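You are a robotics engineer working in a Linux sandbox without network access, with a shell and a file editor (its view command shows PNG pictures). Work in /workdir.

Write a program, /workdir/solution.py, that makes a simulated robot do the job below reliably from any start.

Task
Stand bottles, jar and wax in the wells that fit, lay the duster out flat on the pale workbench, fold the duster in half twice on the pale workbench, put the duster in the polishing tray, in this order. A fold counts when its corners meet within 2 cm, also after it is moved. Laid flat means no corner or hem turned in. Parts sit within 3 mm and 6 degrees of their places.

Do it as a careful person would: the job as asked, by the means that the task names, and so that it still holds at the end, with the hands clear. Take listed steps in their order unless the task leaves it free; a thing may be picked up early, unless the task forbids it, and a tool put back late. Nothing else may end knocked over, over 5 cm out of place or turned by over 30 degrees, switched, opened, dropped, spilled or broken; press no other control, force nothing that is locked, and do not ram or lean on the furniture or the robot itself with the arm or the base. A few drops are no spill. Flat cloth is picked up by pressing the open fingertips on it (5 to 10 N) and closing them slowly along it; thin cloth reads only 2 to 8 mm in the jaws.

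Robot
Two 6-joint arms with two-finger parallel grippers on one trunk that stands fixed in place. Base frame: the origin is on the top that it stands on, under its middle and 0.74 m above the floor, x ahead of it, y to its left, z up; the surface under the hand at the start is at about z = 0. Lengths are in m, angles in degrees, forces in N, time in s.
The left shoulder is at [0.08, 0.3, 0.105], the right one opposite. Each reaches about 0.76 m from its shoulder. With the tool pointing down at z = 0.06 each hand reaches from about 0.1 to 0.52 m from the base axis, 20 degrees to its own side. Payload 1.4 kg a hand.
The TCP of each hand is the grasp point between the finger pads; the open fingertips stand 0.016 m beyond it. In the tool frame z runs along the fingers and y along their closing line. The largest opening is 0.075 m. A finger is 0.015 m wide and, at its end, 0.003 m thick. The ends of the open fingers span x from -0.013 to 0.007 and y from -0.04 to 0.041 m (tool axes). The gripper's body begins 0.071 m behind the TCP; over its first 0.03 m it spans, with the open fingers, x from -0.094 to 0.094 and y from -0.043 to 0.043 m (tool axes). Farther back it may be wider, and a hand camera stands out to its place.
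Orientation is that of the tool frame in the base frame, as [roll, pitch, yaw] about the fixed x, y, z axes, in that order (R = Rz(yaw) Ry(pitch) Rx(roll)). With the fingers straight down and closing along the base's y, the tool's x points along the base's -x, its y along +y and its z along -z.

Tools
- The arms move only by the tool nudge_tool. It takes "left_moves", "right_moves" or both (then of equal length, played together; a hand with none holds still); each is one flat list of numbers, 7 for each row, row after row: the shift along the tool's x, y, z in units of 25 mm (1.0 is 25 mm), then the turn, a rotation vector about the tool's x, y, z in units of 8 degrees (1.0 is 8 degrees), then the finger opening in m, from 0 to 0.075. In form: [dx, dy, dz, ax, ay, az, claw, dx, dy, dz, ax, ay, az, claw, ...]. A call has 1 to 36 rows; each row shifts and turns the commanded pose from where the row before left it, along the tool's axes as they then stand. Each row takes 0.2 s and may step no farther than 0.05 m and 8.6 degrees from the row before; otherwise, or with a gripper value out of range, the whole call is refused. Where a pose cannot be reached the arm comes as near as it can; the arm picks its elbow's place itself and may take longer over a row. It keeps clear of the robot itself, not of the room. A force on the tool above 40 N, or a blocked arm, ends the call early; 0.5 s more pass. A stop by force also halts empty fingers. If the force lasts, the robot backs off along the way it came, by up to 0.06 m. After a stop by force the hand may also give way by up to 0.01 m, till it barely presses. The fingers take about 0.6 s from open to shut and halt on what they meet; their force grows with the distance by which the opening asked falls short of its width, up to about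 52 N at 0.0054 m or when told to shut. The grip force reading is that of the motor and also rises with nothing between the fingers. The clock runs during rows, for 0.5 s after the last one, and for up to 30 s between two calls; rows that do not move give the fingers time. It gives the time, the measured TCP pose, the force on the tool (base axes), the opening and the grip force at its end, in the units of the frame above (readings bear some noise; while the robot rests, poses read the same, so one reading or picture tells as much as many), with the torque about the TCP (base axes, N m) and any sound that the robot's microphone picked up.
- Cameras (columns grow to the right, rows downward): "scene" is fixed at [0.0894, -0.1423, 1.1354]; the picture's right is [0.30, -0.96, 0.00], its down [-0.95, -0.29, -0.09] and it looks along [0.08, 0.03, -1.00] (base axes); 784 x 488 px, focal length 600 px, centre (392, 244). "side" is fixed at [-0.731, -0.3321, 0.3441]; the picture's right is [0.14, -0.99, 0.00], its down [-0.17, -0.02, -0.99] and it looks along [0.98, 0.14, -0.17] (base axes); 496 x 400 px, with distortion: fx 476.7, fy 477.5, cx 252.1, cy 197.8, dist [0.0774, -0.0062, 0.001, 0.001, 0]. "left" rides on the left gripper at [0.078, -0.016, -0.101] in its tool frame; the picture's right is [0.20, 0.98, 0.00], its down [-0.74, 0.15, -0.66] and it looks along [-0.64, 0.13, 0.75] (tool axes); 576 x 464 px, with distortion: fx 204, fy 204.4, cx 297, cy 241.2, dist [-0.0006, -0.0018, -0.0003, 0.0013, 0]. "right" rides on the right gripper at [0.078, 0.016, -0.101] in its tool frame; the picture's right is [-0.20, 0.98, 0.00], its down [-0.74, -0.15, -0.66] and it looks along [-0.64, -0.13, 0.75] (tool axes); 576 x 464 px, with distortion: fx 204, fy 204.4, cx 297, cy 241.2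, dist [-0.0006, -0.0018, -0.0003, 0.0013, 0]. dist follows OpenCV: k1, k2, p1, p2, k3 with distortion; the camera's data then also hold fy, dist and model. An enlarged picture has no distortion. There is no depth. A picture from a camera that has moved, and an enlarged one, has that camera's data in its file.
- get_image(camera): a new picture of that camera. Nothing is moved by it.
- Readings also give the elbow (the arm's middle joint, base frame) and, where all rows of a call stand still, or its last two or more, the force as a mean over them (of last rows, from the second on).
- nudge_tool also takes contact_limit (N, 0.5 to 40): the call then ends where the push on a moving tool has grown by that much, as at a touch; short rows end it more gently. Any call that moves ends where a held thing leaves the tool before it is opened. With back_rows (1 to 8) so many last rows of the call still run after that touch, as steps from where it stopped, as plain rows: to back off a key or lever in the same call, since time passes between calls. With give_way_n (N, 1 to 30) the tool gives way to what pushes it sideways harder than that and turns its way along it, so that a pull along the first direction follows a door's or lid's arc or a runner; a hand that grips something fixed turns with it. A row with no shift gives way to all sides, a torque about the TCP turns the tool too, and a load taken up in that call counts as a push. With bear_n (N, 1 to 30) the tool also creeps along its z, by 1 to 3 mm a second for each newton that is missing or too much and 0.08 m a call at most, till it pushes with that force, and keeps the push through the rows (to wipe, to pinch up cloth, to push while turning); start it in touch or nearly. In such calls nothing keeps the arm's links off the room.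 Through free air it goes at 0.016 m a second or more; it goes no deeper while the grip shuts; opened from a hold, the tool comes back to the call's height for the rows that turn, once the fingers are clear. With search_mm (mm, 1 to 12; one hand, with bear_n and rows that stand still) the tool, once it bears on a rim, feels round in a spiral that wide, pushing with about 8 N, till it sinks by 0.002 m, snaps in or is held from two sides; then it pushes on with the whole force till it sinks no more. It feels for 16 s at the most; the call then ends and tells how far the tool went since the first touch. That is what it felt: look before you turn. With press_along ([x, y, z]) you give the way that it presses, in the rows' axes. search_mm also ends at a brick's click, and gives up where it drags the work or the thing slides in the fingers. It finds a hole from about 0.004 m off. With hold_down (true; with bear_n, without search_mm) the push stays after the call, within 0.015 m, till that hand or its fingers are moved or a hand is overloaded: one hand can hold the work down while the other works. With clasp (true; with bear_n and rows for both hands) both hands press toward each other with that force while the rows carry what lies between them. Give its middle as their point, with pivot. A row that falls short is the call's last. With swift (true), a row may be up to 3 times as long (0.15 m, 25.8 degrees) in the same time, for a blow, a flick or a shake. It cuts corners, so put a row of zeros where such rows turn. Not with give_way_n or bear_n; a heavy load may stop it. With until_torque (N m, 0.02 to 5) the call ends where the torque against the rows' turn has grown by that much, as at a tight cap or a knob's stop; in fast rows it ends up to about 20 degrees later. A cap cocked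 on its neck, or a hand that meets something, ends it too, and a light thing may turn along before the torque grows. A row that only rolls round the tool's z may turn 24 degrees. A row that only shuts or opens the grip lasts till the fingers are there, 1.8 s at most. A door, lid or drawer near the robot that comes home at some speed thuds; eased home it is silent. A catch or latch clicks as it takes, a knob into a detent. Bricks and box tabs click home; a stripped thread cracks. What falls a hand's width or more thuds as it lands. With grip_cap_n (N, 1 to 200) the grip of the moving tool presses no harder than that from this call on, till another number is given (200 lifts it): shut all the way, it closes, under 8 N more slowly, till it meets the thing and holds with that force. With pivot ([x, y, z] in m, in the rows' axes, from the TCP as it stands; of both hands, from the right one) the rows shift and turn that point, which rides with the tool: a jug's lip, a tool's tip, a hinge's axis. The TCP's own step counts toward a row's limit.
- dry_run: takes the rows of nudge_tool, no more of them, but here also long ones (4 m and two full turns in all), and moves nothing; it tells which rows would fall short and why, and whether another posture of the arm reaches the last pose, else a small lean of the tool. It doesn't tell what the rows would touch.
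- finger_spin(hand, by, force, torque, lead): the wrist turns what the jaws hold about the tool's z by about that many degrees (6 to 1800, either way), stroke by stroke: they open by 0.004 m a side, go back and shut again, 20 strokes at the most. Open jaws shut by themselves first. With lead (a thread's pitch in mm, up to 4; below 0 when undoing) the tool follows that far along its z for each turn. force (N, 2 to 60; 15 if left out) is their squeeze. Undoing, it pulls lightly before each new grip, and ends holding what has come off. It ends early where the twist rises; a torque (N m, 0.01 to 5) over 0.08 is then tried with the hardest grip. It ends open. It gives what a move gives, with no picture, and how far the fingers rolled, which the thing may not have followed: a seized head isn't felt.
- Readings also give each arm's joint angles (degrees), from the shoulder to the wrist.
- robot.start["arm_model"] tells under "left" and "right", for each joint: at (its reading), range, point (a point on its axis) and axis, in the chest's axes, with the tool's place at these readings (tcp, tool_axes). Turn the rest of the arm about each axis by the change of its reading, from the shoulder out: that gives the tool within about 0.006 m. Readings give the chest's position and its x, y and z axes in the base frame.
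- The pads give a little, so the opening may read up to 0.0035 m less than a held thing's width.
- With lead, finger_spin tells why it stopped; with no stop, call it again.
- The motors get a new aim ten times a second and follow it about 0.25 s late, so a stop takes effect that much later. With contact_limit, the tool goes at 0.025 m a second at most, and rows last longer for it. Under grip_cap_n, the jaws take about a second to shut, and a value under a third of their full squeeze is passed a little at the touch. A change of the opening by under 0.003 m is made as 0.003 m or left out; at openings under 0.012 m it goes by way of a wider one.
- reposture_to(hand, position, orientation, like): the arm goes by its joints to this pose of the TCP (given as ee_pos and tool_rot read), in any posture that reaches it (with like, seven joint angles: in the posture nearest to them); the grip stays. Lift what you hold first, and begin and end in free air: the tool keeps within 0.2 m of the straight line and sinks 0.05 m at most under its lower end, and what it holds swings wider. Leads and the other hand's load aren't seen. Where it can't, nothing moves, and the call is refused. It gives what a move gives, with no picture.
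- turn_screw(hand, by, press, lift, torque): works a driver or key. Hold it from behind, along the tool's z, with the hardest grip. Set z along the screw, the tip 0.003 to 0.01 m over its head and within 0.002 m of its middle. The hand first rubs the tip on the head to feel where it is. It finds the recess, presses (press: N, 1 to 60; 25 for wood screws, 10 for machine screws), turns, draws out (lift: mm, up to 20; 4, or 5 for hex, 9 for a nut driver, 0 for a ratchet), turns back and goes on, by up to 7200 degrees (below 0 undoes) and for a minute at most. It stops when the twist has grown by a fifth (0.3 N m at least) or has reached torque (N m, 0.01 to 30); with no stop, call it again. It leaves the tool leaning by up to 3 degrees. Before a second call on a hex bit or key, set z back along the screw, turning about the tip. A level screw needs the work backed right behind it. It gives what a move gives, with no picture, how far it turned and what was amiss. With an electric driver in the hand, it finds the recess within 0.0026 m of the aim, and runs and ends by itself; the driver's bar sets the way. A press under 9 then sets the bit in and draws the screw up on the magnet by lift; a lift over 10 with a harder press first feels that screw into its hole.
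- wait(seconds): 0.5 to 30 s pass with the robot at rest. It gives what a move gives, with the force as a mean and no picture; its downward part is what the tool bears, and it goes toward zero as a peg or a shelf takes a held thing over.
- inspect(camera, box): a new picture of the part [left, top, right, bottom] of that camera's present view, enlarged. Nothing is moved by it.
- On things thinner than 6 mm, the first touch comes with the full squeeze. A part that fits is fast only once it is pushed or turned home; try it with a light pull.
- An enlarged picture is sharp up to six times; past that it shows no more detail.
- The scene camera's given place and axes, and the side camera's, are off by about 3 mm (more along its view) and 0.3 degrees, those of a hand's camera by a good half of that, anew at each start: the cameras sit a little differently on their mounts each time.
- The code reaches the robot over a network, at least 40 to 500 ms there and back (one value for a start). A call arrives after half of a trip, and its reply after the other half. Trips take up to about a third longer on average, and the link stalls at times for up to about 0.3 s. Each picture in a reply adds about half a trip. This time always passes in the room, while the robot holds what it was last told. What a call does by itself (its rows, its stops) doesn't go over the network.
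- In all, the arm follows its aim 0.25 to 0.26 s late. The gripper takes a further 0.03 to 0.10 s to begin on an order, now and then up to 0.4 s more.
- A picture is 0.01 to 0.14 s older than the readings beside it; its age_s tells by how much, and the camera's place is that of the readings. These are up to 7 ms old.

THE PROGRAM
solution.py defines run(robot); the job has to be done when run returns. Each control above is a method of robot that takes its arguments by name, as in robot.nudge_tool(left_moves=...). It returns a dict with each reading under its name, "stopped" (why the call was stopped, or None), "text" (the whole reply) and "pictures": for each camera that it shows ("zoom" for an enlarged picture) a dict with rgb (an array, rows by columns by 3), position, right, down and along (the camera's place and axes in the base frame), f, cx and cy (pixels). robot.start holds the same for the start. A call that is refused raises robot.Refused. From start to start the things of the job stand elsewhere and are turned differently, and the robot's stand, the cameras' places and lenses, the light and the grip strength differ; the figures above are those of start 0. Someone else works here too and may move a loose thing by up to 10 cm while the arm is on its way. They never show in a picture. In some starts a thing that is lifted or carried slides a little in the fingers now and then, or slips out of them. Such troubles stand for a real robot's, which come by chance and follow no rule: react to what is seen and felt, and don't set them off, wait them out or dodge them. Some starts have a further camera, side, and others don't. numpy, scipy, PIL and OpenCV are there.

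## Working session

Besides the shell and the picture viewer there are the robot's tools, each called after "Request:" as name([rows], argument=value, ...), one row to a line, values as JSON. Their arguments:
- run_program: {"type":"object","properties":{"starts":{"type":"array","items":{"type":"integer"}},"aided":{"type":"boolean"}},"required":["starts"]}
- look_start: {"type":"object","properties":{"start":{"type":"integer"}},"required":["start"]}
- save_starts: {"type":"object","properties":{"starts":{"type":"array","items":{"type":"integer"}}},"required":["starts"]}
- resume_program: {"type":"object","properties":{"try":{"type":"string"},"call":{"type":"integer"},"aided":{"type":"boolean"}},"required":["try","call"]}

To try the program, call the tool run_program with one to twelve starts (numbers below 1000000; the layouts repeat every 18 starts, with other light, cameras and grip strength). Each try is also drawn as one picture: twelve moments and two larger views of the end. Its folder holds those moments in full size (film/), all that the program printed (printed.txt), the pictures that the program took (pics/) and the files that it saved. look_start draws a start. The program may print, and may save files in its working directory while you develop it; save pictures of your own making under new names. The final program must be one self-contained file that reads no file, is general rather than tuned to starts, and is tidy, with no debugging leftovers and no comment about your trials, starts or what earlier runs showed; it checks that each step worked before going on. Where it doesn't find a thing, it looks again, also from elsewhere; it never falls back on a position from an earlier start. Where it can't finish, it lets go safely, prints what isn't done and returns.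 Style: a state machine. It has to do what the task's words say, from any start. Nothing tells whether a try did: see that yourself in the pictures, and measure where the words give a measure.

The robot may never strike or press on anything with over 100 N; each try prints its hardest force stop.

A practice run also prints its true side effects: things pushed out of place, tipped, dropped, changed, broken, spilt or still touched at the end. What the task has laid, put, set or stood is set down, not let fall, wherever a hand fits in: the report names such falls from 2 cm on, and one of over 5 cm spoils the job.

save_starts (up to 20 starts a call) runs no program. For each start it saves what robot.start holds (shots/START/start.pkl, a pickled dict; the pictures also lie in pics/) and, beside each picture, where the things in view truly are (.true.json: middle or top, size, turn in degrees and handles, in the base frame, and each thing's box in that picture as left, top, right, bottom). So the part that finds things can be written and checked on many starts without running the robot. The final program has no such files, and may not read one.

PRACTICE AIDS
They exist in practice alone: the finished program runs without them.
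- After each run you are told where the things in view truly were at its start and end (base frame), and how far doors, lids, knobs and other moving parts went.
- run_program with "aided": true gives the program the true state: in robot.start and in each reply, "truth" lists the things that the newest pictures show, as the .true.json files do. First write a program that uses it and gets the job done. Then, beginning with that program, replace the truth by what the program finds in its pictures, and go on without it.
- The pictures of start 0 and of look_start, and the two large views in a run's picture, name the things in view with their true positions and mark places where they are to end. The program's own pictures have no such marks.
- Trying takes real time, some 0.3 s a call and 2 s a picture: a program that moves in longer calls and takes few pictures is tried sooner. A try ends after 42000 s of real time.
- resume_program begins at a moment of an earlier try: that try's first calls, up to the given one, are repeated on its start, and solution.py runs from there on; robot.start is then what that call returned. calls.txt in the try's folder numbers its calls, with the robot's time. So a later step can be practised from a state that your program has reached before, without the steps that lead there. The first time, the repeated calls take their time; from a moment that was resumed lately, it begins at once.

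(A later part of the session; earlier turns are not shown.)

```bash
cd /workdir && cat parts/10_base.py parts/20_arm.py
```

```text
"""Stand four containers in their wells, spread and fold a duster, and put it in the tray."""
import contextlib
import functools
import itertools

import cv2
import numpy as np
from scipy import ndimage
from scipy.optimize import least_squares

# ------------------------------------------------------------------ geometry

UP = np.array([0.0, 0.0, 1.0])


class Setback(Exception):
    """A step did not work out; the state machine decides what follows."""


def vec(*parts):
    return np.hstack(parts).astype(float)


def unit(v):
    v = np.asarray(v, float)
    return v / (np.linalg.norm(v) + 1e-12)


def dist(a, b):
    return float(np.linalg.norm(np.asarray(a, float) - b))


def wrap(angle, period=360.0):
    return (angle + period / 2) % period - period / 2


def heading(v):
    return float(np.degrees(np.arctan2(v[1], v[0])))


def toward(angle):
    return np.array([np.cos(np.radians(angle)), np.sin(np.radians(angle))])


def rot_x(angle):
    c, s = np.cos(np.radians(angle)), np.sin(np.radians(angle))
    return np.array([[1, 0, 0], [0, c, -s], [0, s, c]])


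def rot_y(angle):
    c, s = np.cos(np.radians(angle)), np.sin(np.radians(angle))
    return np.array([[c, 0, s], [0, 1, 0], [-s, 0, c]])


def rot_z(angle):
    c, s = np.cos(np.radians(angle)), np.sin(np.radians(angle))
    return np.array([[c, -s, 0], [s, c, 0], [0, 0, 1]])


def rot(vector):
    """Rotation matrix of a rotation vector in degrees."""
    return cv2.Rodrigues(np.radians(np.asarray(vector, float)))[0]


def rotvec(R):
    """Rotation vector of a rotation matrix, in degrees."""
    axis = np.array([R[2, 1] - R[1, 2], R[0, 2] - R[2, 0], R[1, 0] - R[0, 1]]) / 2
    sine = np.linalg.norm(axis)
    return axis * np.degrees(np.arctan2(sine, (np.trace(R) - 1) / 2)) / max(sine, 1e-12)


def upright(yaw):
    """Tool pointing straight down, its camera looking along the heading yaw."""
    return rot_z(yaw) @ np.diag([-1.0, 1.0, -1.0])


def leaning(yaw, lean, lean_heading):
    """As upright, with the fingertips swung out by lean toward lean_heading."""
    return rot_z(lean_heading) @ rot_y(-lean) @ upright(yaw - lean_heading)


def attitude(yaw, lean):
    """Tool axes for a yaw and a lean about the closing line, which keeps the two fingertips level."""
    return leaning(yaw, lean, yaw)


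def patch(low, high, count=7):
    """Points spread over a rectangle of the bench."""
    return np.array([vec(x, y, 0) for x in np.linspace(low[0], high[0], count) for y in np.linspace(low[1], high[1], count)])


# ------------------------------------------------------------------- cameras

def project(cam, points):
    d = np.asarray(points, float) - cam["position"]
    z = np.maximum(d @ cam["along"], 1e-4)
    x, y = d @ cam["right"] / z, d @ cam["down"] / z
    if cam.get("dist") is not None:
        k1, k2, p1, p2, k3 = cam["dist"]
        xs, ys = np.clip(x, -2, 2), np.clip(y, -2, 2)
        r2 = xs * xs + ys * ys
        gain = 1 + r2 * (k1 + r2 * (k2 + r2 * k3))
        x, y = (x * gain + 2 * p1 * xs * ys + p2 * (r2 + 2 * xs * xs),
                y * gain + p1 * (r2 + 2 * ys * ys) + 2 * p2 * xs * ys)
    return np.stack([cam["f"] * x + cam["cx"], cam.get("fy", cam["f"]) * y + cam["cy"]], -1)


def in_picture(cam, pixels, border=0):
    rows, cols = cam["rgb"].shape[:2]
    return ((pixels > border) & (pixels < [cols - border, rows - border])).all(-1)


def sample(image, pixels):
    """Image values at pixel places given in an array of any shape."""
    shape = pixels.shape[:-1]
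    flat = (pixels.reshape(-1, 2) - 0.5).astype(np.float32)
    count = len(flat)
    flat = np.vstack([flat, np.zeros((1000 - count % 1000, 2), np.float32)]).reshape(-1, 1000, 2)
    values = cv2.remap(image, flat[..., 0], flat[..., 1], cv2.INTER_LINEAR, borderMode=cv2.BORDER_REPLICATE)
    return values.reshape(-1, *image.shape[2:])[:count].reshape(*shape, *image.shape[2:])


def carried(cam, R, shift):
    """The camera after the rigid motion x -> R x + shift."""
    return dict(cam, position=R @ cam["position"] + shift,
                right=R @ cam["right"], down=R @ cam["down"], along=R @ cam["along"])


def nudged(cam, change, pivot):
    """The camera shifted (mm) and turned (degrees) about a pivot."""
    R = rot(change[3:])
    return carried(cam, R, pivot - R @ pivot + change[:3] / 1000)


class Grid:
    """A top-down raster of part of the bench; rows run along x, columns along y."""

    def __init__(self, low, high, cell):
        self.low, self.cell = np.array(low, float), cell
        self.shape = tuple(np.ceil((np.array(high) - low) / cell).astype(int))

    def places(self):
        return self.place(np.moveaxis(np.indices(self.shape), 0, -1))

    def place(self, index):
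        return self.low + np.asarray(index) * self.cell

    def index(self, place):
        return (np.asarray(place)[..., :2] - self.low) / self.cell

    def read(self, raster, place):
        i = np.clip(np.rint(self.index(place)).astype(int), 0, np.array(self.shape) - 1)
        return raster[i[..., 0], i[..., 1]]

    def picture(self, cam, z=0.0):
        """The camera's picture laid on the plane z, and which cells it covers."""
        points = np.dstack([self.places(), np.full(self.shape, z)])
        pixels = project(cam, points)
        shrink = self.cell * cam["f"] / max(cam["position"][2], 0.1)
        rgb = cv2.GaussianBlur(cam["rgb"], (0, 0), 0.4 * shrink) if shrink > 1.5 else cam["rgb"]
        return sample(rgb, pixels), in_picture(cam, pixels, 1)


# ---------------------------------------------------------------------- arms

UPPER_ARM, FOREARM, FOREARM_BEND, WRIST = 0.264, 0.2523, 13.76, 0.0738
WRIST_TO_TCP = np.array([0.044, 0.0, 0.1667])
FINGERTIP = np.array([-0.003, 0.0, 0.016])
JOINT_LOW = np.array([-140.0, -80.0, 26.0, -83.0, -80.0, -113.0])
JOINT_HIGH = np.array([140.0, 112.0, 168.0, 83.0, 80.0, 113.0])
OPEN = 0.075
# Spread of the errors that an arm is calibrated for: joint zeros (degrees), base shift (mm),
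# base tilt (degrees), elbow sag (degrees per metre of lever), camera mount (mm, degrees).
ERROR_SPREAD = vec([0.4, 0.5, 1.0, 3, 2.5, 3], [10, 8, 3], [0.25, 0.25], [2.0], [1.7] * 3, [0.2] * 3)


def chain(axis, q):
    """TCP, tool axes and the places of shoulder, elbow, wrist and hand for joint angles q."""
    turn = rot_z(q[0])
    shoulder = axis + 0.02 * turn[:, 0]
    elbow = shoulder + UPPER_ARM * turn @ rot_y(q[1])[:, 2]
    wrist = elbow + FOREARM * turn @ rot_y(q[1] + q[2] - FOREARM_BEND)[:, 2]
    pitch = turn @ rot_y(q[1] + q[2] + q[3])
    hand = wrist + WRIST * pitch[:, 2]
    R = pitch @ rot_x(q[4]) @ rot_z(q[5])
    return hand + R @ WRIST_TO_TCP, R, (shoulder, elbow, wrist, hand)


def solve_chain(axis, p, R):
    """Joint angles for a pose; where it is too far, the elbow's angle lies beyond its limit."""
    hand = p - R @ WRIST_TO_TCP - axis
    yaw = heading(hand)
    local = rot_z(-yaw) @ R
    swing = np.degrees(np.arcsin(np.clip(-local[1, 2], -1, 1)))
    pitch = wrap(heading([local[2, 2], local[0, 2]]) - 120) + 120
    roll = heading((rot_x(-swing) @ rot_y(-pitch) @ local)[:, 0])
    out, up = vec(np.hypot(hand[0], hand[1]) - 0.02, hand[2]) - WRIST * toward(pitch)[::-1]
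    cosine = (out ** 2 + up ** 2 - UPPER_ARM ** 2 - FOREARM ** 2) / (2 * UPPER_ARM * FOREARM)
    bend = np.degrees(np.arccos(np.clip(cosine, -1, 1))) - 200 * max(cosine - 1, 0)
    shoulder = heading([up, out]) - heading(vec(UPPER_ARM, 0) + FOREARM * toward(bend))
    return vec(yaw, shoulder, bend + FOREARM_BEND, pitch - shoulder - bend - FOREARM_BEND, swing, roll)


def slack(q):
    """Degrees that the nearest joint has left to its limit."""
    return float(min((q - JOINT_LOW).min(), (JOINT_HIGH - q).min()))


class Arm:
    """One arm, commanded in true poses; its calibration turns them into motor poses."""

    def __init__(self, rig, name):
        self.rig, self.name = rig, name
        self.side = 1 if name == "left" else -1
        self.axis = np.array([0.06, 0.3 * self.side, 0.105])
        self.errors = np.zeros(len(ERROR_SPREAD))
        self.sightings = []
        self.calibrated = self.holding = self.fell_short = False
        self.attitude = 0.0, 0.0
        self.width = min(self.reading("width"), OPEN)
        self.aim = p, R = self.motor_pose()
        self.camera = carried(rig.reply["pictures"][name], R.T, -R.T @ p)
        self.rest = None, None

    def reading(self, what):
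        return self.rig.reply[f"{self.name}_{what}"]

    def motor_pose(self):
        roll, pitch, yaw = self.reading("tool_rot")
        return vec(self.reading("ee_pos")), rot_z(yaw) @ rot_y(pitch) @ rot_x(roll)

    def motor_joints(self, pose=None):
        return solve_chain(self.axis, *(pose or self.motor_pose()))

    def bearing(self, place):
        return heading(np.asarray(place)[:2] - self.axis[:2])

    def radius(self, place):
        return dist(np.asarray(place)[:2], self.axis[:2])

    @staticmethod
    def joint_errors(q, errors):
        lever = FOREARM * np.sin(np.radians(q[1] + q[2] - FOREARM_BEND)) + 0.1 * np.sin(np.radians(q[1:4].sum()))
        return errors[:6] + vec(0, 0, errors[11] * (lever - 0.25), 0, 0, 0)

    def true_pose(self, q, errors=None):
        errors = self.errors if errors is None else errors
        p, R, _ = chain(self.axis, q + self.joint_errors(q, errors))
        tilt = rot(vec(errors[9:11], 0))
        return self.axis + tilt @ (p - self.axis) + errors[6:9] / 1000, tilt @ R

    def joints_for(self, p, R):
        untilt = rot(vec(-self.errors[9:11], 0))
        q = solve_chain(self.axis, self.axis + untilt @ (p - self.errors[6:9] / 1000 - self.axis), untilt @ R)
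        return q - self.joint_errors(q, self.errors)

    def pose(self):
        return self.true_pose(self.motor_joints())

    def aimed(self):
        return self.true_pose(self.motor_joints(self.aim))

    def tip(self):
        p, R = self.pose()
        return p + R @ FINGERTIP

    def raised(self, height):
        """The aimed pose with the fingertips higher, pitched outward if the arm needs that."""
        p, R = self.aimed()
        tip, across = p + R @ FINGERTIP + height * UP, vec(toward(self.bearing(p) - 90), 0)
        poses = [(tip - axes @ FINGERTIP, axes) for axes in (rot(across * pitch) @ R for pitch in range(0, 31, 2))]
        return max(poses, key=lambda pose: min(slack(self.joints_for(*pose)), 2))

    def true_camera(self, cam, q, errors=None):
        """A picture of this hand's camera with the camera put where it truly was."""
        errors = self.errors if errors is None else errors
        p0, R0, _ = chain(self.axis, q)
        p, R = self.true_pose(q, errors)
        turn = R @ rot(errors[15:18]) @ R0.T
        offset = R0.T @ (cam["position"] - p0) + errors[12:15] / 1000
        return carried(cam, turn, p + R @ offset - turn @ cam["position"])

    def learn(self, cam, q, seen, covariance):
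        """Add a measured place of the hand camera and fit the arm's errors to all so far."""
        bare = [{k: c[k] for k in ("position", "right", "down", "along")} for c in (cam, seen)]
        weight = np.linalg.inv(np.linalg.cholesky(covariance + np.diag([0.6] * 3 + [0.04] * 3)))
        self.sightings.append((bare[0], q, bare[1], weight))
        self.errors = least_squares(self.misfit, self.errors, loss="soft_l1", f_scale=2.0,
                                    x_scale=ERROR_SPREAD).x

    def misfit(self, errors):
        parts = [errors / ERROR_SPREAD]
        for cam, q, seen, weight in self.sightings:
            model = self.true_camera(cam, q, errors)
            turn = sum(np.outer(model[k], seen[k]) for k in ("right", "down", "along"))
            parts.append(weight @ vec(1000 * (model["position"] - seen["position"]), rotvec(turn)))
        return np.concatenate(parts)

    def spheres(self, q, width):
        """Centres and radii of balls that enclose the arm; the fingers' ten come first."""
        p, R = self.true_pose(q)
        shoulder, elbow, wrist, hand = chain(self.axis, q)[2]
        crank = elbow + 0.06 * rot_z(q[0]) @ rot_y(q[1] + q[2] - 90)[:, 2]
        finger = [(-0.003, 0.002, 0.008, 0.008), (-0.012, 0.005, -0.012, 0.014), (-0.008, 0.01, -0.036, 0.015),
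                  (-0.04, 0.01, -0.035, 0.016), (-0.078, 0.01, -0.05, 0.016)]
        balls = [(x, s * (width / 2 + y), z, r) for x, y, z, r in finger for s in (-1, 1)]
        balls += [(x, y, -0.08, 0.026) for x in (-0.02, -0.07) for y in (-0.02, 0.02)]
        balls += [(0.085, -0.016 * self.side, -0.105, 0.02), (0.035, 0, -0.115, 0.015), (-0.044, 0, -0.12, 0.035)]
        balls = np.array(balls)
        motor = hand - 0.066 * rot_z(q[0]) @ rot_y(q[1:4].sum())[:, 0]
        links = [motor, hand, wrist, elbow, crank]
        links += [a + (b - a) * t for a, b in ((shoulder, elbow), (crank, wrist)) for t in (0.25, 0.5, 0.75)]
        return (np.vstack([p + balls[:, :3] @ R.T, links]),
                vec(balls[:, 3], 0.043, 0.045, 0.05, 0.055, 0.045, [0.04] * 6))

    def resting_spheres(self):
        if self.rest[0] is not self.aim:
            self.rest = self.aim, self.spheres(self.motor_joints(self.aim), OPEN)
        return self.rest[1]

    def sweep(self, q0, q1):
        """Joint angles, one set for each row, along a straight line in joint space."""
        poses = [chain(self.axis, q0 + (q1 - q0) * k / 8)[:2] for k in range(9)]
        longest = max(max(dist(a[0], b[0]) / 0.044, np.linalg.norm(rotvec(a[1].T @ b[1])) / 8)
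                      for a, b in zip(poses, poses[1:]))
        count = int(max(1, np.ceil(8 * longest)))
        return [q0 + (q1 - q0) * k / count for k in range(1, count + 1)]

    def rows(self, path, widths):
        rows, (p0, R0) = [], self.aim
        for q, self.width in zip(path, widths):
            p1, R1, _ = chain(self.axis, q)
            rows += vec(R0.T @ (p1 - p0) / 0.025, rotvec(R0.T @ R1) / 8, self.width).tolist()
            p0, R0 = p1, R1
        return rows

    def note_aim(self, path, options):
        """Keep track of the commanded pose, which a stop or a press leaves off the path's end."""
        text, (now, axes) = self.rig.reply["text"], self.motor_pose()
        p, R = chain(self.axis, path[-1])[:2]
        if "the measured one" in text:
            p, R = now, axes
        elif self.rig.reply["stopped"] or "search_mm" in options:
            p, R = now, min((chain(self.axis, q) for q in path), key=lambda pose: dist(pose[0], now))[1]
        elif "bear_n" in options:
            p = vec(p[:2], now[2])
        self.aim, self.fell_short = (p, R), f"{self.name} hand out of reach" in text and dist(p, now) > 0.015

    def play(self, path, width=None, **options):
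        return self.rig.play([self], [path], width, **options)

    def follow(self, poses, **options):
        return self.rig.follow([self], [[pose] for pose in poses], **options)

    def shift(self, by, **options):
        return self.rig.shift([self], by, **options)

    def hold(self, width=None, rows=1, **options):
        return self.rig.hold([self], width, rows, **options)

    def settle(self, p, R):
        self.rig.settle([self], [(p, R)])


def lines(arms, stations, step, turn):
    """For each arm the joint angles, row by row, along straight lines through its poses."""
    paths, last = [[] for _ in arms], [arm.aimed() for arm in arms]
    for poses in stations:
        moves = [(p1 - p0, rotvec(R0.T @ R1)) for (p0, R0), (p1, R1) in zip(last, poses)]
        count = int(np.ceil(max(max(np.linalg.norm(d) / step, np.linalg.norm(w) / turn, 1) for d, w in moves)))
        for arm, path, (p, R), (d, w) in zip(arms, paths, last, moves):
            path += [arm.joints_for(p + d * k / count, R @ rot(w * k / count)) for k in range(1, count + 1)]
        last = poses
    return paths


class Rig:
    """The robot's calls, with the last readings kept."""

    def __init__(self, robot):
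        self.robot, self.reply = robot, robot.start
        self.scene = robot.start["pictures"]["scene"]
        self.arms = [Arm(self, "left"), Arm(self, "right")]

    def other(self, arm):
        return self.arms[arm is self.arms[0]]

    def play(self, arms, paths, width=None, **options):
        """Run joint paths of equal length together; gives why they were stopped, or None."""
        if any(min(map(slack, path)) < min(slack(arm.motor_joints(arm.aim)), 0) - 2 for arm, path in zip(arms, paths)):
            raise Setback("a pose on the way is out of reach")
        widths = [np.broadcast_to(arm.width if width is None else width, len(paths[0])) for arm in arms]
        for first in range(0, len(paths[0]), 36):
            parts = [path[first:first + 36] for path in paths]
            moves = {f"{arm.name}_moves": arm.rows(part, w[first:]) for arm, part, w in zip(arms, parts, widths)}
            self.reply = self.robot.nudge_tool(**moves, **options)
            for arm, part in zip(arms, parts):
                arm.note_aim(part, options)
            if self.reply["stopped"]:
                return self.reply["stopped"]
        return "a hand fell short of its pose" if any(arm.fell_short for arm in arms) else None

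    def follow(self, arms, stations, step=0.04, turn=7.5, **options):
        return self.play(arms, lines(arms, stations, step, turn), **options)

    def shift(self, arms, by, **options):
        return self.follow(arms, [[(p + by, R) for p, R in (arm.aimed() for arm in arms)]], **options)

    def rise(self, arms, height, **options):
        return self.follow(arms, [[arm.raised(height) for arm in arms]], step=0.015, **options)

    def hold(self, arms, width=None, rows=1, **options):
        """Stand still, with a new opening if one is given."""
        return self.play(arms, [[arm.motor_joints(arm.aim)] * rows for arm in arms], width, **options)

    def settle(self, arms, poses, within=0.001):
        """Take out what the soft joints leave between the tools and their poses."""
        for _ in range(3):
            if all(dist(p, now) < within and np.linalg.norm(rotvec(axes.T @ R)) < 700 * within
                   for (p, R), (now, axes) in zip(poses, (arm.pose() for arm in arms))):
                break
            for arm in arms:
                arm.aim = arm.motor_pose()
            if self.follow(arms, [poses]):
                break

    def picture(self, camera):
        return self.robot.get_image(camera=camera)["pictures"][camera]

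    def close_up(self, camera, view, points, pad=4):
        """An enlarged picture of the part of a view that holds the points."""
        size = np.array(view["rgb"].shape[1::-1])
        pixels = project(view, points)
        low = np.clip(pixels.min(0) - pad, 0, size - 24)
        high = np.clip(pixels.max(0) + pad, low + 24, size)
        return self.robot.inspect(camera=camera, box=[int(v) for v in (*low, *high)])["pictures"]["zoom"]
```

```bash
cd /workdir && cat parts/40_room.py parts/55_wells.py
```

```text
# ------------------------------------------------------------------- the room

RAISED = [(-35, 75, 60), (-10, 70, 70), (-25, 105, 70), (-10, 35, 65), (20, 45, 70), (-25, 55, 65)]
BACK_LIMIT, FRONT_LIMIT, SIDE_LIMIT, CLUTTER_TOP, OVERHEAD = -0.17, 0.72, 0.43, 0.28, 0.9


def yellower_than_wood(rgb, bench):
    """How much yellower each cell is than the wood among the bench's cells: cloth is more so, grey things are less."""
    yellow, wood = tints(rgb, 0.7)[2], 0.3
    for window in (0.2, 0.1):
        wood = np.median(np.append(yellow[bench & (abs(yellow - wood) < window)], wood))
    return yellow - wood


def prism_gap(level_gap, z, top):
    return np.hypot(level_gap, np.maximum(z - top, 0))


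def ball_gap(ours, theirs):
    return float((np.linalg.norm(ours[0][:, None] - theirs[0], axis=2) - ours[1][:, None] - theirs[1]).min())


class Room:
    """What the arms must keep clear of, and the ways round it."""

    def __init__(self, rig, tray):
        self.rig, self.tray = rig, tray
        self.grid = Grid([-0.25, -1.0], [0.8, 1.0], 0.005)
        self.bare, self.overseen = np.zeros((2, *self.grid.shape), bool)
        self.clutter_gap = np.ones(self.grid.shape)
        self.front, self.open_side = FRONT_LIMIT, 0
        self.random = np.random.default_rng(0)

    def survey(self, cam):
        """Note what a picture shows of the bench: its bare parts, its front edge and the clutter at its sides."""
        rgb, seen = self.grid.picture(cam)
        x, y = np.moveaxis(self.grid.places(), -1, 0)
        seen &= np.hypot(x - cam["position"][0], y - cam["position"][1]) < 2.2 * cam["position"][2]
        bench = seen & (self.bare if self.bare.any() else x < 0.45)
        if bench.sum() < 1000:
            return
        bare = ndimage.binary_opening(seen & (yellower_than_wood(rgb, bench) > -0.085), iterations=2)
        overhead = cam["position"][2] > OVERHEAD
        self.overseen |= seen & overhead
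        self.bare |= bare & (overhead | ~self.overseen | (abs(y) > SIDE_LIMIT))
        shares = self.bare[:, abs(y[0]) < SIDE_LIMIT].mean(1)
        self.front = float(x[(x[:, 0] > 0.4) & (shares < 0.3) | (x[:, 0] > FRONT_LIMIT), 0][0]) - 0.012
        clutter = ~self.bare & (abs(y) > SIDE_LIMIT + 0.07) & (x < self.front - 0.03)
        self.clutter_gap = ndimage.distance_transform_edt(~ndimage.binary_opening(clutter)) * self.grid.cell

    def clearance(self, arm, q, width=OPEN, touching=False, spare=None, others=True):
        """Least gap between an arm and its surroundings; touching fingers may be at bench or tray."""
        centres, radii = arm.spheres(q, width)
        x, y, z = centres.T
        low = np.minimum(z, prism_gap(self.tray.gap(centres), z, RIM_TOP))
        low[:4] += touching
        gaps = [low, x - BACK_LIMIT, FRONT_LIMIT - x, np.hypot(x, y) - 0.045,
                prism_gap(self.grid.read(self.clutter_gap, centres), z, CLUTTER_TOP)]
        gaps += [SIDE_LIMIT - side * y for side in (1, -1) if side != self.open_side]
        gaps += [prism_gap(np.maximum(np.hypot(x - t.foot[0], y - t.foot[1]) - t.radius, 0), z, t.foot[2] + t.height)
                 for t in self.tray.containers if t.foot is not None and t is not spare]
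        for other in self.rig.arms:
            mount = prism_gap(np.maximum(np.hypot(x - other.axis[0], y - other.axis[1]) - 0.05, 0), z, 0.14)
            plate = np.linalg.norm(np.maximum(abs(centres[:, :2] - other.axis[:2]) - [0.04, 0.1], 0), axis=1)
            gaps += [np.minimum(mount, prism_gap(plate, z, 0.02)) + (np.arange(len(z)) > 19)]
            if others and other is not arm:
                theirs, sizes = other.resting_spheres()
                gaps.append((np.linalg.norm(centres[:, None] - theirs, axis=2) - sizes).min(1) - 0.02)
        wrist_ahead = (chain(arm.axis, q)[2][3] - arm.axis)[:2] @ toward(q[0])
        return float(min((np.min(gaps, 0) - radii).min(), wrist_ahead - 0.005))

    def route(self, arm, goal, margin):
        """A joint path to the goal that keeps its distance, by way of raised postures if need be."""
        if not arm.fell_short:
            arm.aim = arm.motor_pose()
        start = arm.motor_joints(arm.aim)
        margin = min(margin, *(self.clearance(arm, q, arm.width) - 0.004 for q in (start, goal)))
        leaving, arriving = ([vec(q[0], *posture, 0, q[5]) for posture in RAISED] for q in (start, goal))
        ahead = [vec(bearing, *posture, 0, 0) for bearing in (-20 * arm.side, 0) for posture in RAISED]
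        ways = [[]] + [[q] for q in leaving + arriving + ahead] + [[a, b] for a in leaving for b in arriving]
        ways += [[a, b, c] for a, c in zip(leaving, arriving) for b in ahead]
        ways += [[arm.joints_for(*arm.raised(0.06)), *way] for way in ways[:25]]
        legs = {}

        def leg(a, b):
            key = a.tobytes() + b.tobytes()
            if key not in legs:
                path = arm.sweep(a, b)
                legs[key] = path if all(self.clearance(arm, q, arm.width) >= margin for q in path) else None
            return legs[key]

        for stops in sorted(([start, *way, goal] for way in ways), key=lambda s: abs(np.diff(s, axis=0))[:, :5].sum()):
            if all(leg(a, b) for a, b in zip(stops, stops[1:])):
                return [q for a, b in zip(stops, stops[1:]) for q in leg(a, b)]
        return None

    def travel(self, arm, goal, width=None):
        self.make_way(arm, [goal])
        path = self.route(arm, goal, 0.02 if arm.calibrated else 0.04)
        if path is None:
            raise Setback(f"no free way for the {arm.name} arm")
        if arm.play(path, width):
            raise Setback(f"the {arm.name} arm met something on its way")

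    def make_way(self, arm, path, gap=0.05):
        """Send the other arm off if it stands near a path of this one."""
        other = self.rig.other(arm)
        taken = [np.concatenate(part) for part in zip(*(arm.spheres(q, OPEN) for q in path))]
        if ball_gap(taken, other.resting_spheres()) < gap and not other.holding:
            self.stand_aside(other, lambda q: max(gap + 0.03 - ball_gap(taken, other.spheres(q, OPEN)), 0))

    def hidden(self, arm, q, points):
        """Which points the arm hides from the scene camera."""
        centres, radii = arm.spheres(q, arm.width)
        eye = self.rig.scene["position"]
        rays = (points - eye) / np.linalg.norm(points - eye, axis=1, keepdims=True)
        return (np.linalg.norm(np.cross(rays[:, None], centres - eye), axis=2) < radii + 0.02).any(1)

    def clear_view(self, points):
        """Take the arms out of the scene camera's view of the points; one that is hemmed in waits for the other."""
        waiting = sorted(self.rig.arms, key=lambda arm: arm.tip()[2])
        for arm in waiting:
            if self.hidden(arm, arm.motor_joints(arm.aim), points).any() or arm.tip()[2] < 0.15:
                if not self.stand_aside(arm, lambda q: self.hidden(arm, q, points).mean()) and len(waiting) == 2:
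                    self.make_way(arm, [arm.motor_joints()], 0.1)
                    waiting.append(arm)

    def stand_aside(self, arm, cost):
        """Raise an arm to the posture of least cost that it can get to; tells whether there was one."""
        now = arm.motor_joints(arm.aim)
        spots = [vec(arm.side * bearing, *posture, 0, 0) for bearing in range(-50, 111, 10) for posture in RAISED]
        spots = [q for q in spots if self.clearance(arm, q) > 0.03 and arm.side * arm.true_pose(q)[0][1] > 0.12]
        for q in sorted(spots, key=lambda q: cost(q) + abs(q - now).sum() / 20000)[:15]:
            path = self.route(arm, q, 0.02 if arm.calibrated else 0.04)
            if abs(q - now).max() < 1 or (path and not arm.play(path)):
                return True
        return False

    def arm_mask(self, cam):
        """Where the arms show in a picture of the scene camera."""
        mask = np.zeros(cam["rgb"].shape[:2], np.uint8)
        for arm in self.rig.arms:
            centres, radii = arm.resting_spheres()
            sizes = cam["f"] * (radii + 0.006) / ((centres - cam["position"]) @ cam["along"])
            for pixel, size in zip(project(cam, centres), sizes):
                cv2.circle(mask, tuple(int(v) for v in pixel), int(size), 1, -1)
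        return mask


# ---------------------------------------------------------------- calibration

def hand_camera_at(arm, q):
    """The hand camera as it would stand at joint angles q."""
    p, R = arm.true_pose(q)
    return carried(arm.camera, R, p)


def hand_picture(rig, arm):
    arm.hold()
    return arm.true_camera(rig.picture(arm.name), arm.motor_joints())


def hand_close_up(rig, arm, points):
    """An enlarged picture of the points by a hand's camera."""
    arm.hold()
    q = arm.motor_joints()
    return arm.true_camera(rig.close_up(arm.name, hand_camera_at(arm, q), points, 12), q)


def in_hand_view(cam, points):
    """Which points show in a hand picture beside and above the fingers."""
    pixels = project(cam, points)
    size = np.array(cam["rgb"].shape[1::-1])
    u, v = (pixels / size).T
    return in_picture(cam, pixels, 10) & ((v < 0.46) | ((abs(u - 0.5) > 0.27) & (v < 0.62)))


def look_at(room, arm, points):
    """A picture of the points by a hand camera, from where it sees most of them and steeply."""
    views = []
    for q in room.random.uniform([-110, -40, 30, 0, -70, -100], [110, 50, 120, 78, 70, 100], (3000, 6)):
        cam = hand_camera_at(arm, q)
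        steepness = unit(cam["position"] - points.mean(0))[2]
        views.append((in_hand_view(cam, points).mean() + 0.5 * steepness, q))
    for _, q in sorted(views, key=lambda view: -view[0]):
        if arm.true_pose(q)[0][2] > 0.15 and room.clearance(arm, q, others=False) > 0.04:
            room.make_way(arm, [q])
            if room.route(arm, q, 0.02):
                room.travel(arm, q, OPEN)
                cam = hand_picture(room.rig, arm)
                room.survey(cam)
                return cam
    raise Setback(f"the {arm.name} hand has nowhere to look from")


def tray_views(room, arm, count):
    """Postures, as unlike each other as can be, from which the hand camera sees the tray well."""
    tray, random = room.tray, room.random
    wells = np.array([tray.well(thing) for thing in tray.containers])
    views = []
    for _ in range(6000):
        p = vec(random.uniform(0.1, 0.55), arm.side * random.uniform(-0.12, 0.38), random.uniform(0.11, 0.22))
        bearing = arm.bearing(p)
        R = leaning(bearing + random.uniform(-110, 110), random.uniform(0, 40), bearing + random.uniform(-50, 50))
        q = arm.joints_for(p, R)
        if slack(q) < 4:
            continue
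        cam = hand_camera_at(arm, q)
        if (in_hand_view(cam, wells).sum() >= 3 and in_hand_view(cam, tray.outline()).sum() >= 2
                and dist(cam["position"], vec(tray.middle, 0)) < 0.42 and room.clearance(arm, q, others=False) > 0.045):
            views.append((dist(cam["position"], wells.mean(0)), q))
    views = [q for _, q in sorted(views, key=lambda v: v[0])[:max(len(views) // 2, 3 * count)]]
    chosen = views[:1]
    while len(chosen) < min(count, len(views)):
        chosen.append(max(views, key=lambda q: min(dist(q, other) for other in chosen)))
    order = chosen[:1]
    while len(order) < len(chosen):
        order.append(min((q for q in chosen if not any(q is o for o in order)), key=lambda q: dist(q, order[-1])))
    return order


def sight_tray(room, arm):
    """Locate the hand camera by the tray, and learn from that."""
    cam, q = room.rig.picture(arm.name), arm.motor_joints()
    unsure = len(arm.sightings) < 3
    spread = vec([12] * 3, [3] * 3) if unsure else vec([5] * 3, [1.2] * 3)
    seen, covariance, agreement = room.tray.locate_camera(arm.true_camera(cam, q), arm.pose()[0] + 0.1 * UP,
                                                          spread, unsure)
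    if agreement > 0.5:
        arm.learn(cam, q, seen, covariance)
        room.survey(seen)


def calibrate(room, arm):
    """Show the tray to the hand camera from several postures and fit the arm's errors; tells whether they fit."""
    arm.sightings, arm.errors = [], 0 * arm.errors
    for q in tray_views(room, arm, 9):
        room.make_way(arm, [q])
        if room.route(arm, q, 0.04):
            room.travel(arm, q, OPEN)
            arm.hold()
            sight_tray(room, arm)
    misfit = abs(arm.misfit(arm.errors))[len(arm.errors):]
    arm.calibrated = len(arm.sightings) >= 5 and np.median(misfit) < 1.5
    if not arm.calibrated:
        arm.errors = 0 * arm.errors
    return arm.calibrated


# ------------------------------------------------------ standing the containers

LOW_CARRY, HIGH_CARRY, GRIP_FORCE = 0.04, 0.115, 45


def find_containers(room):
    """Measure the places of the tray and the containers, looking wider and from elsewhere if need be."""
    rig, tray = room.rig, room.tray
    missing = set(tray.find_containers(find_tray(room)))
    if missing:
        around = patch(tray.middle - 0.25, tray.middle + 0.25)
        room.clear_view(around)
        missing &= set(tray.find_containers(rig.close_up("scene", rig.scene, around)))
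    for arm in rig.arms:
        if missing and arm.calibrated:
            missing &= set(tray.find_containers(look_at(room, arm, tray.outline(0.05))))
    if missing:
        raise Setback("not seen standing: " + ", ".join(thing.name for thing in missing))


class Errand:
    """The way on which one hand takes a container to its well: stops of the container's foot, and the hand's yaws."""

    def __init__(self, room, arm, thing, lean):
        self.room, self.arm, self.thing, self.lean = room, arm, thing, lean
        self.wide, self.loose = 2 * thing.radius + 0.018, 2 * thing.radius + 0.008
        self.clear = (thing.height - thing.grip_height + 0.034) * UP
        self.stops, self.yaws = [], (0, 0)

    def pose(self, foot, yaw):
        return foot + self.thing.grip_height * UP, attitude(yaw, self.lean)

    def ease(self, foot, yaw, width):
        """How freely the arm stands in a pose, from 1 down; it cannot below 0."""
        q = self.arm.joints_for(*self.pose(foot, yaw))
        if slack(q) < 3:
            return -1.0
        gap = self.room.clearance(self.arm, q, width, touching=True, spare=self.thing, others=False)
        return min((slack(q) - 3) / 10, (gap - 0.002) / 0.015, 1.0)

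    def yaws_at(self, foot, width):
        """The yaws with which the hand can go down round the container at a place, each with its ease."""
        bearing = self.arm.bearing(foot)
        eases = [(min(self.ease(foot + k * self.clear, yaw, width) for k in (0, 0.5, 1)), yaw)
                 for yaw in bearing + np.arange(-105, 106, 7.5)]
        return sorted(((ease - abs(yaw - bearing) / 500, yaw) for ease, yaw in eases if ease > 0), reverse=True)

    def course(self):
        """Foot places and yaws, a short way apart, from stop to stop."""
        feet = [a + (b - a) * t for a, b in zip(self.stops, self.stops[1:])
                for t in np.linspace(0, 1, 2 + int(dist(a, b) / 0.015))[1:]]
        return list(zip(feet, np.linspace(*self.yaws, len(feet))))

    def free(self):
        """Whether hand and container pass all else on their course."""
        tray, thing = self.room.tray, self.thing
        others = [t for t in tray.containers if t is not thing]
        course = self.course()
        return (all(foot[2] > t.foot[2] + t.height + 0.01 or dist(foot[:2], t.foot[:2]) > t.radius + thing.radius + 0.012
                    for foot, _ in course for t in others)
                and all(self.ease(foot, yaw, 2 * thing.radius) > 0 for foot, yaw in course))

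    def plan(self, height):
        """Choose stops and yaws for carrying at a height; gives the ease of the way, or None."""
        tray, thing = self.room.tray, self.thing
        start, goal = thing.foot, tray.well(thing)
        takes, puts = self.yaws_at(start, self.wide), self.yaws_at(goal, self.loose)
        pairs = sorted(itertools.product(takes[:8], puts[:8]), key=lambda p: abs(p[0][1] - p[1][1]) / 300 - p[0][0] - p[1][0])
        detours = [[]] + [[place] for place in tray.to_base(patch((-0.08, -0.05), (0.08, 0.05), 3))]
        for (take, put), detour in itertools.product(pairs[:12:3], detours):
            self.stops, self.yaws = [vec(place[:2], FLOOR + height) for place in (start, *detour, goal)], (take[1], put[1])
            if self.free():
                return min(take[0], put[0])
        return None

    def take(self):
        arm, thing = self.arm, self.thing
        p, R = self.pose(thing.foot, self.yaws[0])
        self.room.make_way(arm, [arm.joints_for(*self.pose(foot + z, yaw)) for foot, yaw in self.course() for z in (0, self.clear)])
        self.room.travel(arm, arm.joints_for(p + self.clear, R), self.wide)
        arm.settle(p + self.clear, R)
        cam = hand_picture(self.room.rig, arm)
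        place, shown = thing.fit_top(cam, np.dstack(tints(cam["rgb"], 0.6)), thing.foot + thing.height * UP)
        if (shown < 0.35 or dist(place, thing.foot[:2]) > 0.006) and dist(thing.foot, thing.doubted) > 0.003:
            thing.doubted = thing.foot
            raise Setback(f"the {thing.name} is not where it was")
        if arm.follow([(p, R)], step=0.015, contact_limit=10):
            raise Setback(f"the fingers met something at the {thing.name}")
        arm.settle(p, R)
        arm.hold(0.0, 3, grip_cap_n=GRIP_FORCE)
        self.check_grip()

    def check_grip(self):
        self.arm.holding = abs(self.arm.reading("width") + 0.0015 - 2 * self.thing.radius) < 0.005
        if not self.arm.holding:
            raise Setback(f"the {self.thing.name} is not in the fingers")

    def flank(self):
        """How the colour changes up the held container's side, by the millimetre, where no neighbour hides it."""
        thing, cam, grip = self.thing, hand_picture(self.room.rig, self.arm), self.arm.pose()[0]
        heights = np.arange(-0.025, thing.height - 0.008, 0.001) - thing.grip_height
        points = grip + heights[:, None] * UP + thing.radius * unit((cam["position"] - grip) * [1, 1, 0])
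        pixels = project(cam, points)[:, None] + np.outer(np.arange(-4, 5, 2), [1, 0])
        colours = sample(np.dstack(tints(cam["rgb"], 0.8)), pixels).mean(1)
        hidden = [hidden_by(points, cam["position"], t.foot, t.radius + 0.004, t.height + 0.004) & (points[:, 2] < t.height + 0.01)
                  for t in self.room.tray.containers if t is not thing]
        return np.clip(np.gradient(colours, axis=0), -0.1, 0.1) * ~np.any(hidden, 0)[:, None]

    def slid(self, taken):
        """Whether the container has slid down in the fingers since its flank looked as taken."""
        now = self.flank()
        likeness = [unit(taken[28:]).ravel() @ unit(now[28 - k:len(now) - k]).ravel() for k in range(26)]
        return np.argmax(likeness) > 3 and max(likeness) > 0.4

    def carry(self, course):
        """Lift the container to the first place of a course and take it along."""
        for part in (course[:1], course[1:]):
            stopped = self.arm.follow([self.pose(*stop) for stop in part], step=0.02)
            self.check_grip()
            if stopped:
                raise Setback(f"the {self.thing.name} met something")
            self.arm.settle(*self.pose(*part[-1]))

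    def insert(self):
        """Lower the container into its well, feeling for it if it bears on the rim; tells whether it went in."""
        arm, well = self.arm, self.room.tray.well(self.thing)
        p, R = self.pose(well, self.yaws[1])
        down = (R.T @ -UP).tolist()
        if not arm.follow([(p + 0.021 * UP, R)], step=0.01, contact_limit=12):
            arm.settle(p + 0.021 * UP, R)
            arm.follow([(p + 0.003 * UP, R)], step=0.005, contact_limit=8)
        for options in ({}, {"search_mm": 5}, {"search_mm": 8}):
            arm.hold(rows=5, bear_n=5, press_along=down, **options)
            if arm.pose()[0][2] < p[2] + 0.008:
                return dist(arm.pose()[0][:2], p[:2]) < 0.011
        return False

    def let_go(self):
        self.arm.hold(self.loose, 2, grip_cap_n=200)
        self.arm.holding = False
        self.room.rig.rise([self.arm], self.clear[2])

    def run(self):
        """Take the container to its well; if it slides in the fingers or does not go in, stand it where it was."""
        arm, thing = self.arm, self.thing
        course = [(self.stops[0], self.yaws[0])] + self.course()
        try:
            self.take()
            taken = self.flank()
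            self.carry(course)
            slid = self.slid(taken)
            if slid or not self.insert():
                self.carry(course[::-1])
                raise Setback(f"the {thing.name} " + ("slid in the fingers" if slid else "did not go into its well"))
        finally:
            if arm.holding and arm.pose()[0][2] > FLOOR + thing.grip_height + 0.005:
                arm.shift((thing.grip_height - arm.pose()[0][2]) * UP, step=0.005, contact_limit=8)
            self.let_go()


def next_errand(room):
    """The errand for a container that is not yet in its well: low and upright if any can be, None if there is none."""
    waiting = [thing for thing in room.tray.containers if not room.tray.seated(thing)]
    for height, thing in itertools.product((LOW_CARRY, HIGH_CARRY), waiting):
        options = []
        for lean, arm in itertools.product((0, 12, -12, 24, 36), room.rig.arms):
            errand = Errand(room, arm, thing, lean)
            ease = errand.plan(height)
            if ease is not None:
                options.append((ease - abs(lean) / 60, errand))
                if ease > 0.6:
                    break
        if options:
            return max(options, key=lambda option: option[0])[1]
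    return None
```

```bash
cd /workdir && cat dev/sol_batch.py dev/sq.py dev/om.py dev/cr.py dev/ul.py dev/um.py; ls runs | tail -30; nproc
```

```text
import sys; sys.path.insert(0,'/workdir/dev')
import w
def run(robot): w.fresh(robot,minutes=60,redo=0)
"""compact sequence of the cloth stages"""
import sys,re
run=sys.argv[1]
for s in sys.argv[2].split(','):
    out=[]; last=None
    for l in open(f'/workdir/runs/{run}_start{s}/log.txt'):
        m=re.match(r'(\d+) see (\S+) (\S+) top (\S+) share (\S+) (\S+) stray (\d+) \S+ whole (\d) (.*)',l)
        if m:
            C=eval(m[2]); g=eval(m[9]); t=f"{m[1]}:{m[5][1:] if m[5][0]=='0' else m[5]}"
            if float(m[5])>0.9: t+=f"{m[6]}s{m[7]}z{max(c[2] for c in C)}"
            elif state in('fold_again',): t+=f"{m[6]}s{m[7]}g{sorted(g)[:2]}".replace(' ','')
            elif state in('press_fold','stow_duster','check_tray','return_tray'): t+=f"{m[6]}s{m[7]}g{max(g)}"
            if m[8]=='0': t+='(part)'
            if t.split(':',1)[1]!=last: out.append(t)
            last=t.split(':',1)[1]
        m=re.match(r'\d+ == (\w+)',l)
        if m:
            state=m[1]
            if state not in('spread_duster','stand_containers','survey','calibrate'): out.append('<'+{'fold_again':'fold2','check_tray':'TRAY'}.get(state,state.split('_')[0])+'>')
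        m=re.match(r'\d+ +(inward|outward) (True|False)? ?span (\S+)',l)
        if m: out.append({'True':'G','False':'i',None:'O'}[m[2]]+m[3][2:4])
        if re.match(r'\d+ take HEM',l): out.append('h')
        if re.match(r'\d+ +meet False',l): out.append('REJ')
        if re.match(r'\d+ redo',l): out.append('REDO')
        if re.match(r'\d+ toss',l): out.append('T')
        if re.match(r'\d+ wipe',l): out.append('W')
        m=re.search(r"XX \w+\('(.*?)'\)",l)
        if m and state!='stand_containers': out.append('X('+' '.join(m[1].split()[1:4])+')')
    print('##',s,' '.join(out))
"""montage of named pictures: run s:pattern ..."""
import sys,glob,os; sys.path.insert(0,'/workdir/dev')
from mont import *
run,cols,h=sys.argv[1],int(sys.argv[2]),int(sys.argv[3]); fs=[];labs=[]
for a in sys.argv[4:]:
    s,ps=a.split(':')
    for p in ps.split(','):
        if '-' in p:
            k=p[0]; lo,hi=map(int,p[1:].split('-')); got=[f for f in sorted(glob.glob(f'/workdir/runs/{run}_start{s}/{k}*.png')) if lo<=int(os.path.basename(f)[1:5])<=hi]
        else: got=sorted(glob.glob(f'/workdir/runs/{run}_start{s}/{p[0]}{int(p[1:]):04d}*.png'))
        fs+=got; labs+=[s+':'+os.path.basename(f)[:-4] for f in got]
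ims=[cv2.imread(f) for f in fs]; ims=[cv2.resize(i,(int(i.shape[1]*h/i.shape[0]),h),interpolation=cv2.INTER_AREA) for i in ims]
cv2.imwrite('/workdir/view/m.png',mont(ims,cols,1,labs)); print(len(fs))
"""crops round the cloth of overlays: run cols h s:n,n"""
import sys,glob,os; sys.path.insert(0,'/workdir/dev')
from ds import *
from mont import mont
run,cols,h=sys.argv[1],int(sys.argv[2]),int(sys.argv[3]); ims=[];labs=[]
for a in sys.argv[4:]:
    s,ns=a.split(':')
    for n in ns.split(','):
        f=f'/workdir/runs/{run}_start{s}/v{int(n):04d}_scenez.png'; cam=load(f)
        C=np.array([t for t in cam['truth'] if t['name']=='duster'][0]['own_corners']); m=(C[:,:2].min(0)+C[:,:2].max(0))/2
        g=Grid(m-0.205,m+0.205,0.41/h); im=g.picture(cam,0.003)[0][::-1,::-1,::-1].copy()
        for k,q in enumerate(C):
            i=g.index(q); uv=(int(g.shape[1]-1-i[1]),int(g.shape[0]-1-i[0])); cv2.circle(im,uv,2,(255,0,0),1); cv2.putText(im,'%d'%(1000*q[2]),(uv[0]-8,uv[1]+(16 if uv[1]>h/2 else -6)),0,0.45,(255,0,0),1)
        ims.append(im); labs.append(f'{s}:{n}')
cv2.imwrite('/workdir/view/m.png',mont(ims,cols,1,labs))
"""looks of an unaided run: python3 dev/ul.py RUN START first last cols"""
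from h import *
from core import *
from mont import mont
def ulooks(run,s):
    d=f'/workdir/runs/{run}_start{s}'
    for f in sorted(glob.glob(d+'/pics/*_zoom.png'),key=lambda f:int(os.path.basename(f).split('_')[0])):
        cam=load(f)
        if cam['position'][2]<0.8: continue
        g=Grid((0.07,-0.3),(0.6,0.42),0.0015)
        try: o=Outline(cam,g,np.ones(g.shape,bool),np.zeros(cam['rgb'].shape[:2],np.uint8))
        except Setback: continue
        yield int(os.path.basename(f).split('_')[0]),o
if __name__=='__main__':
    run,s,a,b,cols=sys.argv[1],*map(int,sys.argv[2:6]); ims=[];labs=[]; last=0
    for n,o in ulooks(run,s):
        if not a<=n<=b: continue
        S=Sheet(o); P=sorted(S.points(),key=lambda p:(p[0][0]>S.middle[0],-p[0][1]))
        print(n,n-last,'%.2f'%o.share,np.rint(1000*np.sort(S.lengths)).astype(int),'str %.0f side %.0f'%(1000*S.stray,1000*S.side_gap),[int(1000*g) for _,g in P],'FLAT'*int(is_flat(o,0))); last=n
        ims.append(cv2.resize(o.rgb[::-1,::-1,::-1][10:330,110:430],(200,200),interpolation=cv2.INTER_AREA)); labs.append(str(n))
    cv2.imwrite('/workdir/view/m.png',mont(ims[:56],cols,1,labs[:56]))
"""montage of an unaided run's pictures: run cols height start:lo-hi ..."""
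import sys,glob,os; sys.path.insert(0,'/workdir/dev')
from mont import *
run,cols,h=sys.argv[1],int(sys.argv[2]),int(sys.argv[3]); fs=[];labs=[]
num=lambda f:int(os.path.basename(f).split('_')[0])
for a in sys.argv[4:]:
    s,ps=a.split(':')
    for p in ps.split(','):
        lo,hi=map(int,(p+'-'+p).split('-')[:2]); got=[f for f in sorted(glob.glob(f'/workdir/runs/{run}_start{s}/pics/*.png'),key=num) if lo<=num(f)<=hi]
        fs+=got; labs+=[s+':'+os.path.basename(f)[:-4] for f in got]
ims=[cv2.imread(f) for f in fs]; ims=[cv2.resize(i,(int(i.shape[1]*h/i.shape[0]),h),interpolation=cv2.INTER_AREA) for i in ims]
cv2.imwrite('/workdir/view/m.png',mont(ims,cols,1,labs)); print(labs)
148_start60
148_start61
148_start64
148_start65
149_start55
149_start56
149_start57
149_start58
149_start64
149_start65
149_start66
149_start67
149_start68
149_start69
149_start70
149_start71
150_start65
151_start65
152_start72
152_start73
152_start74
152_start77
152_start78
152_start79
152_start80
152_start81
152_start83
152_start84
152_start85
152_start86
2
```

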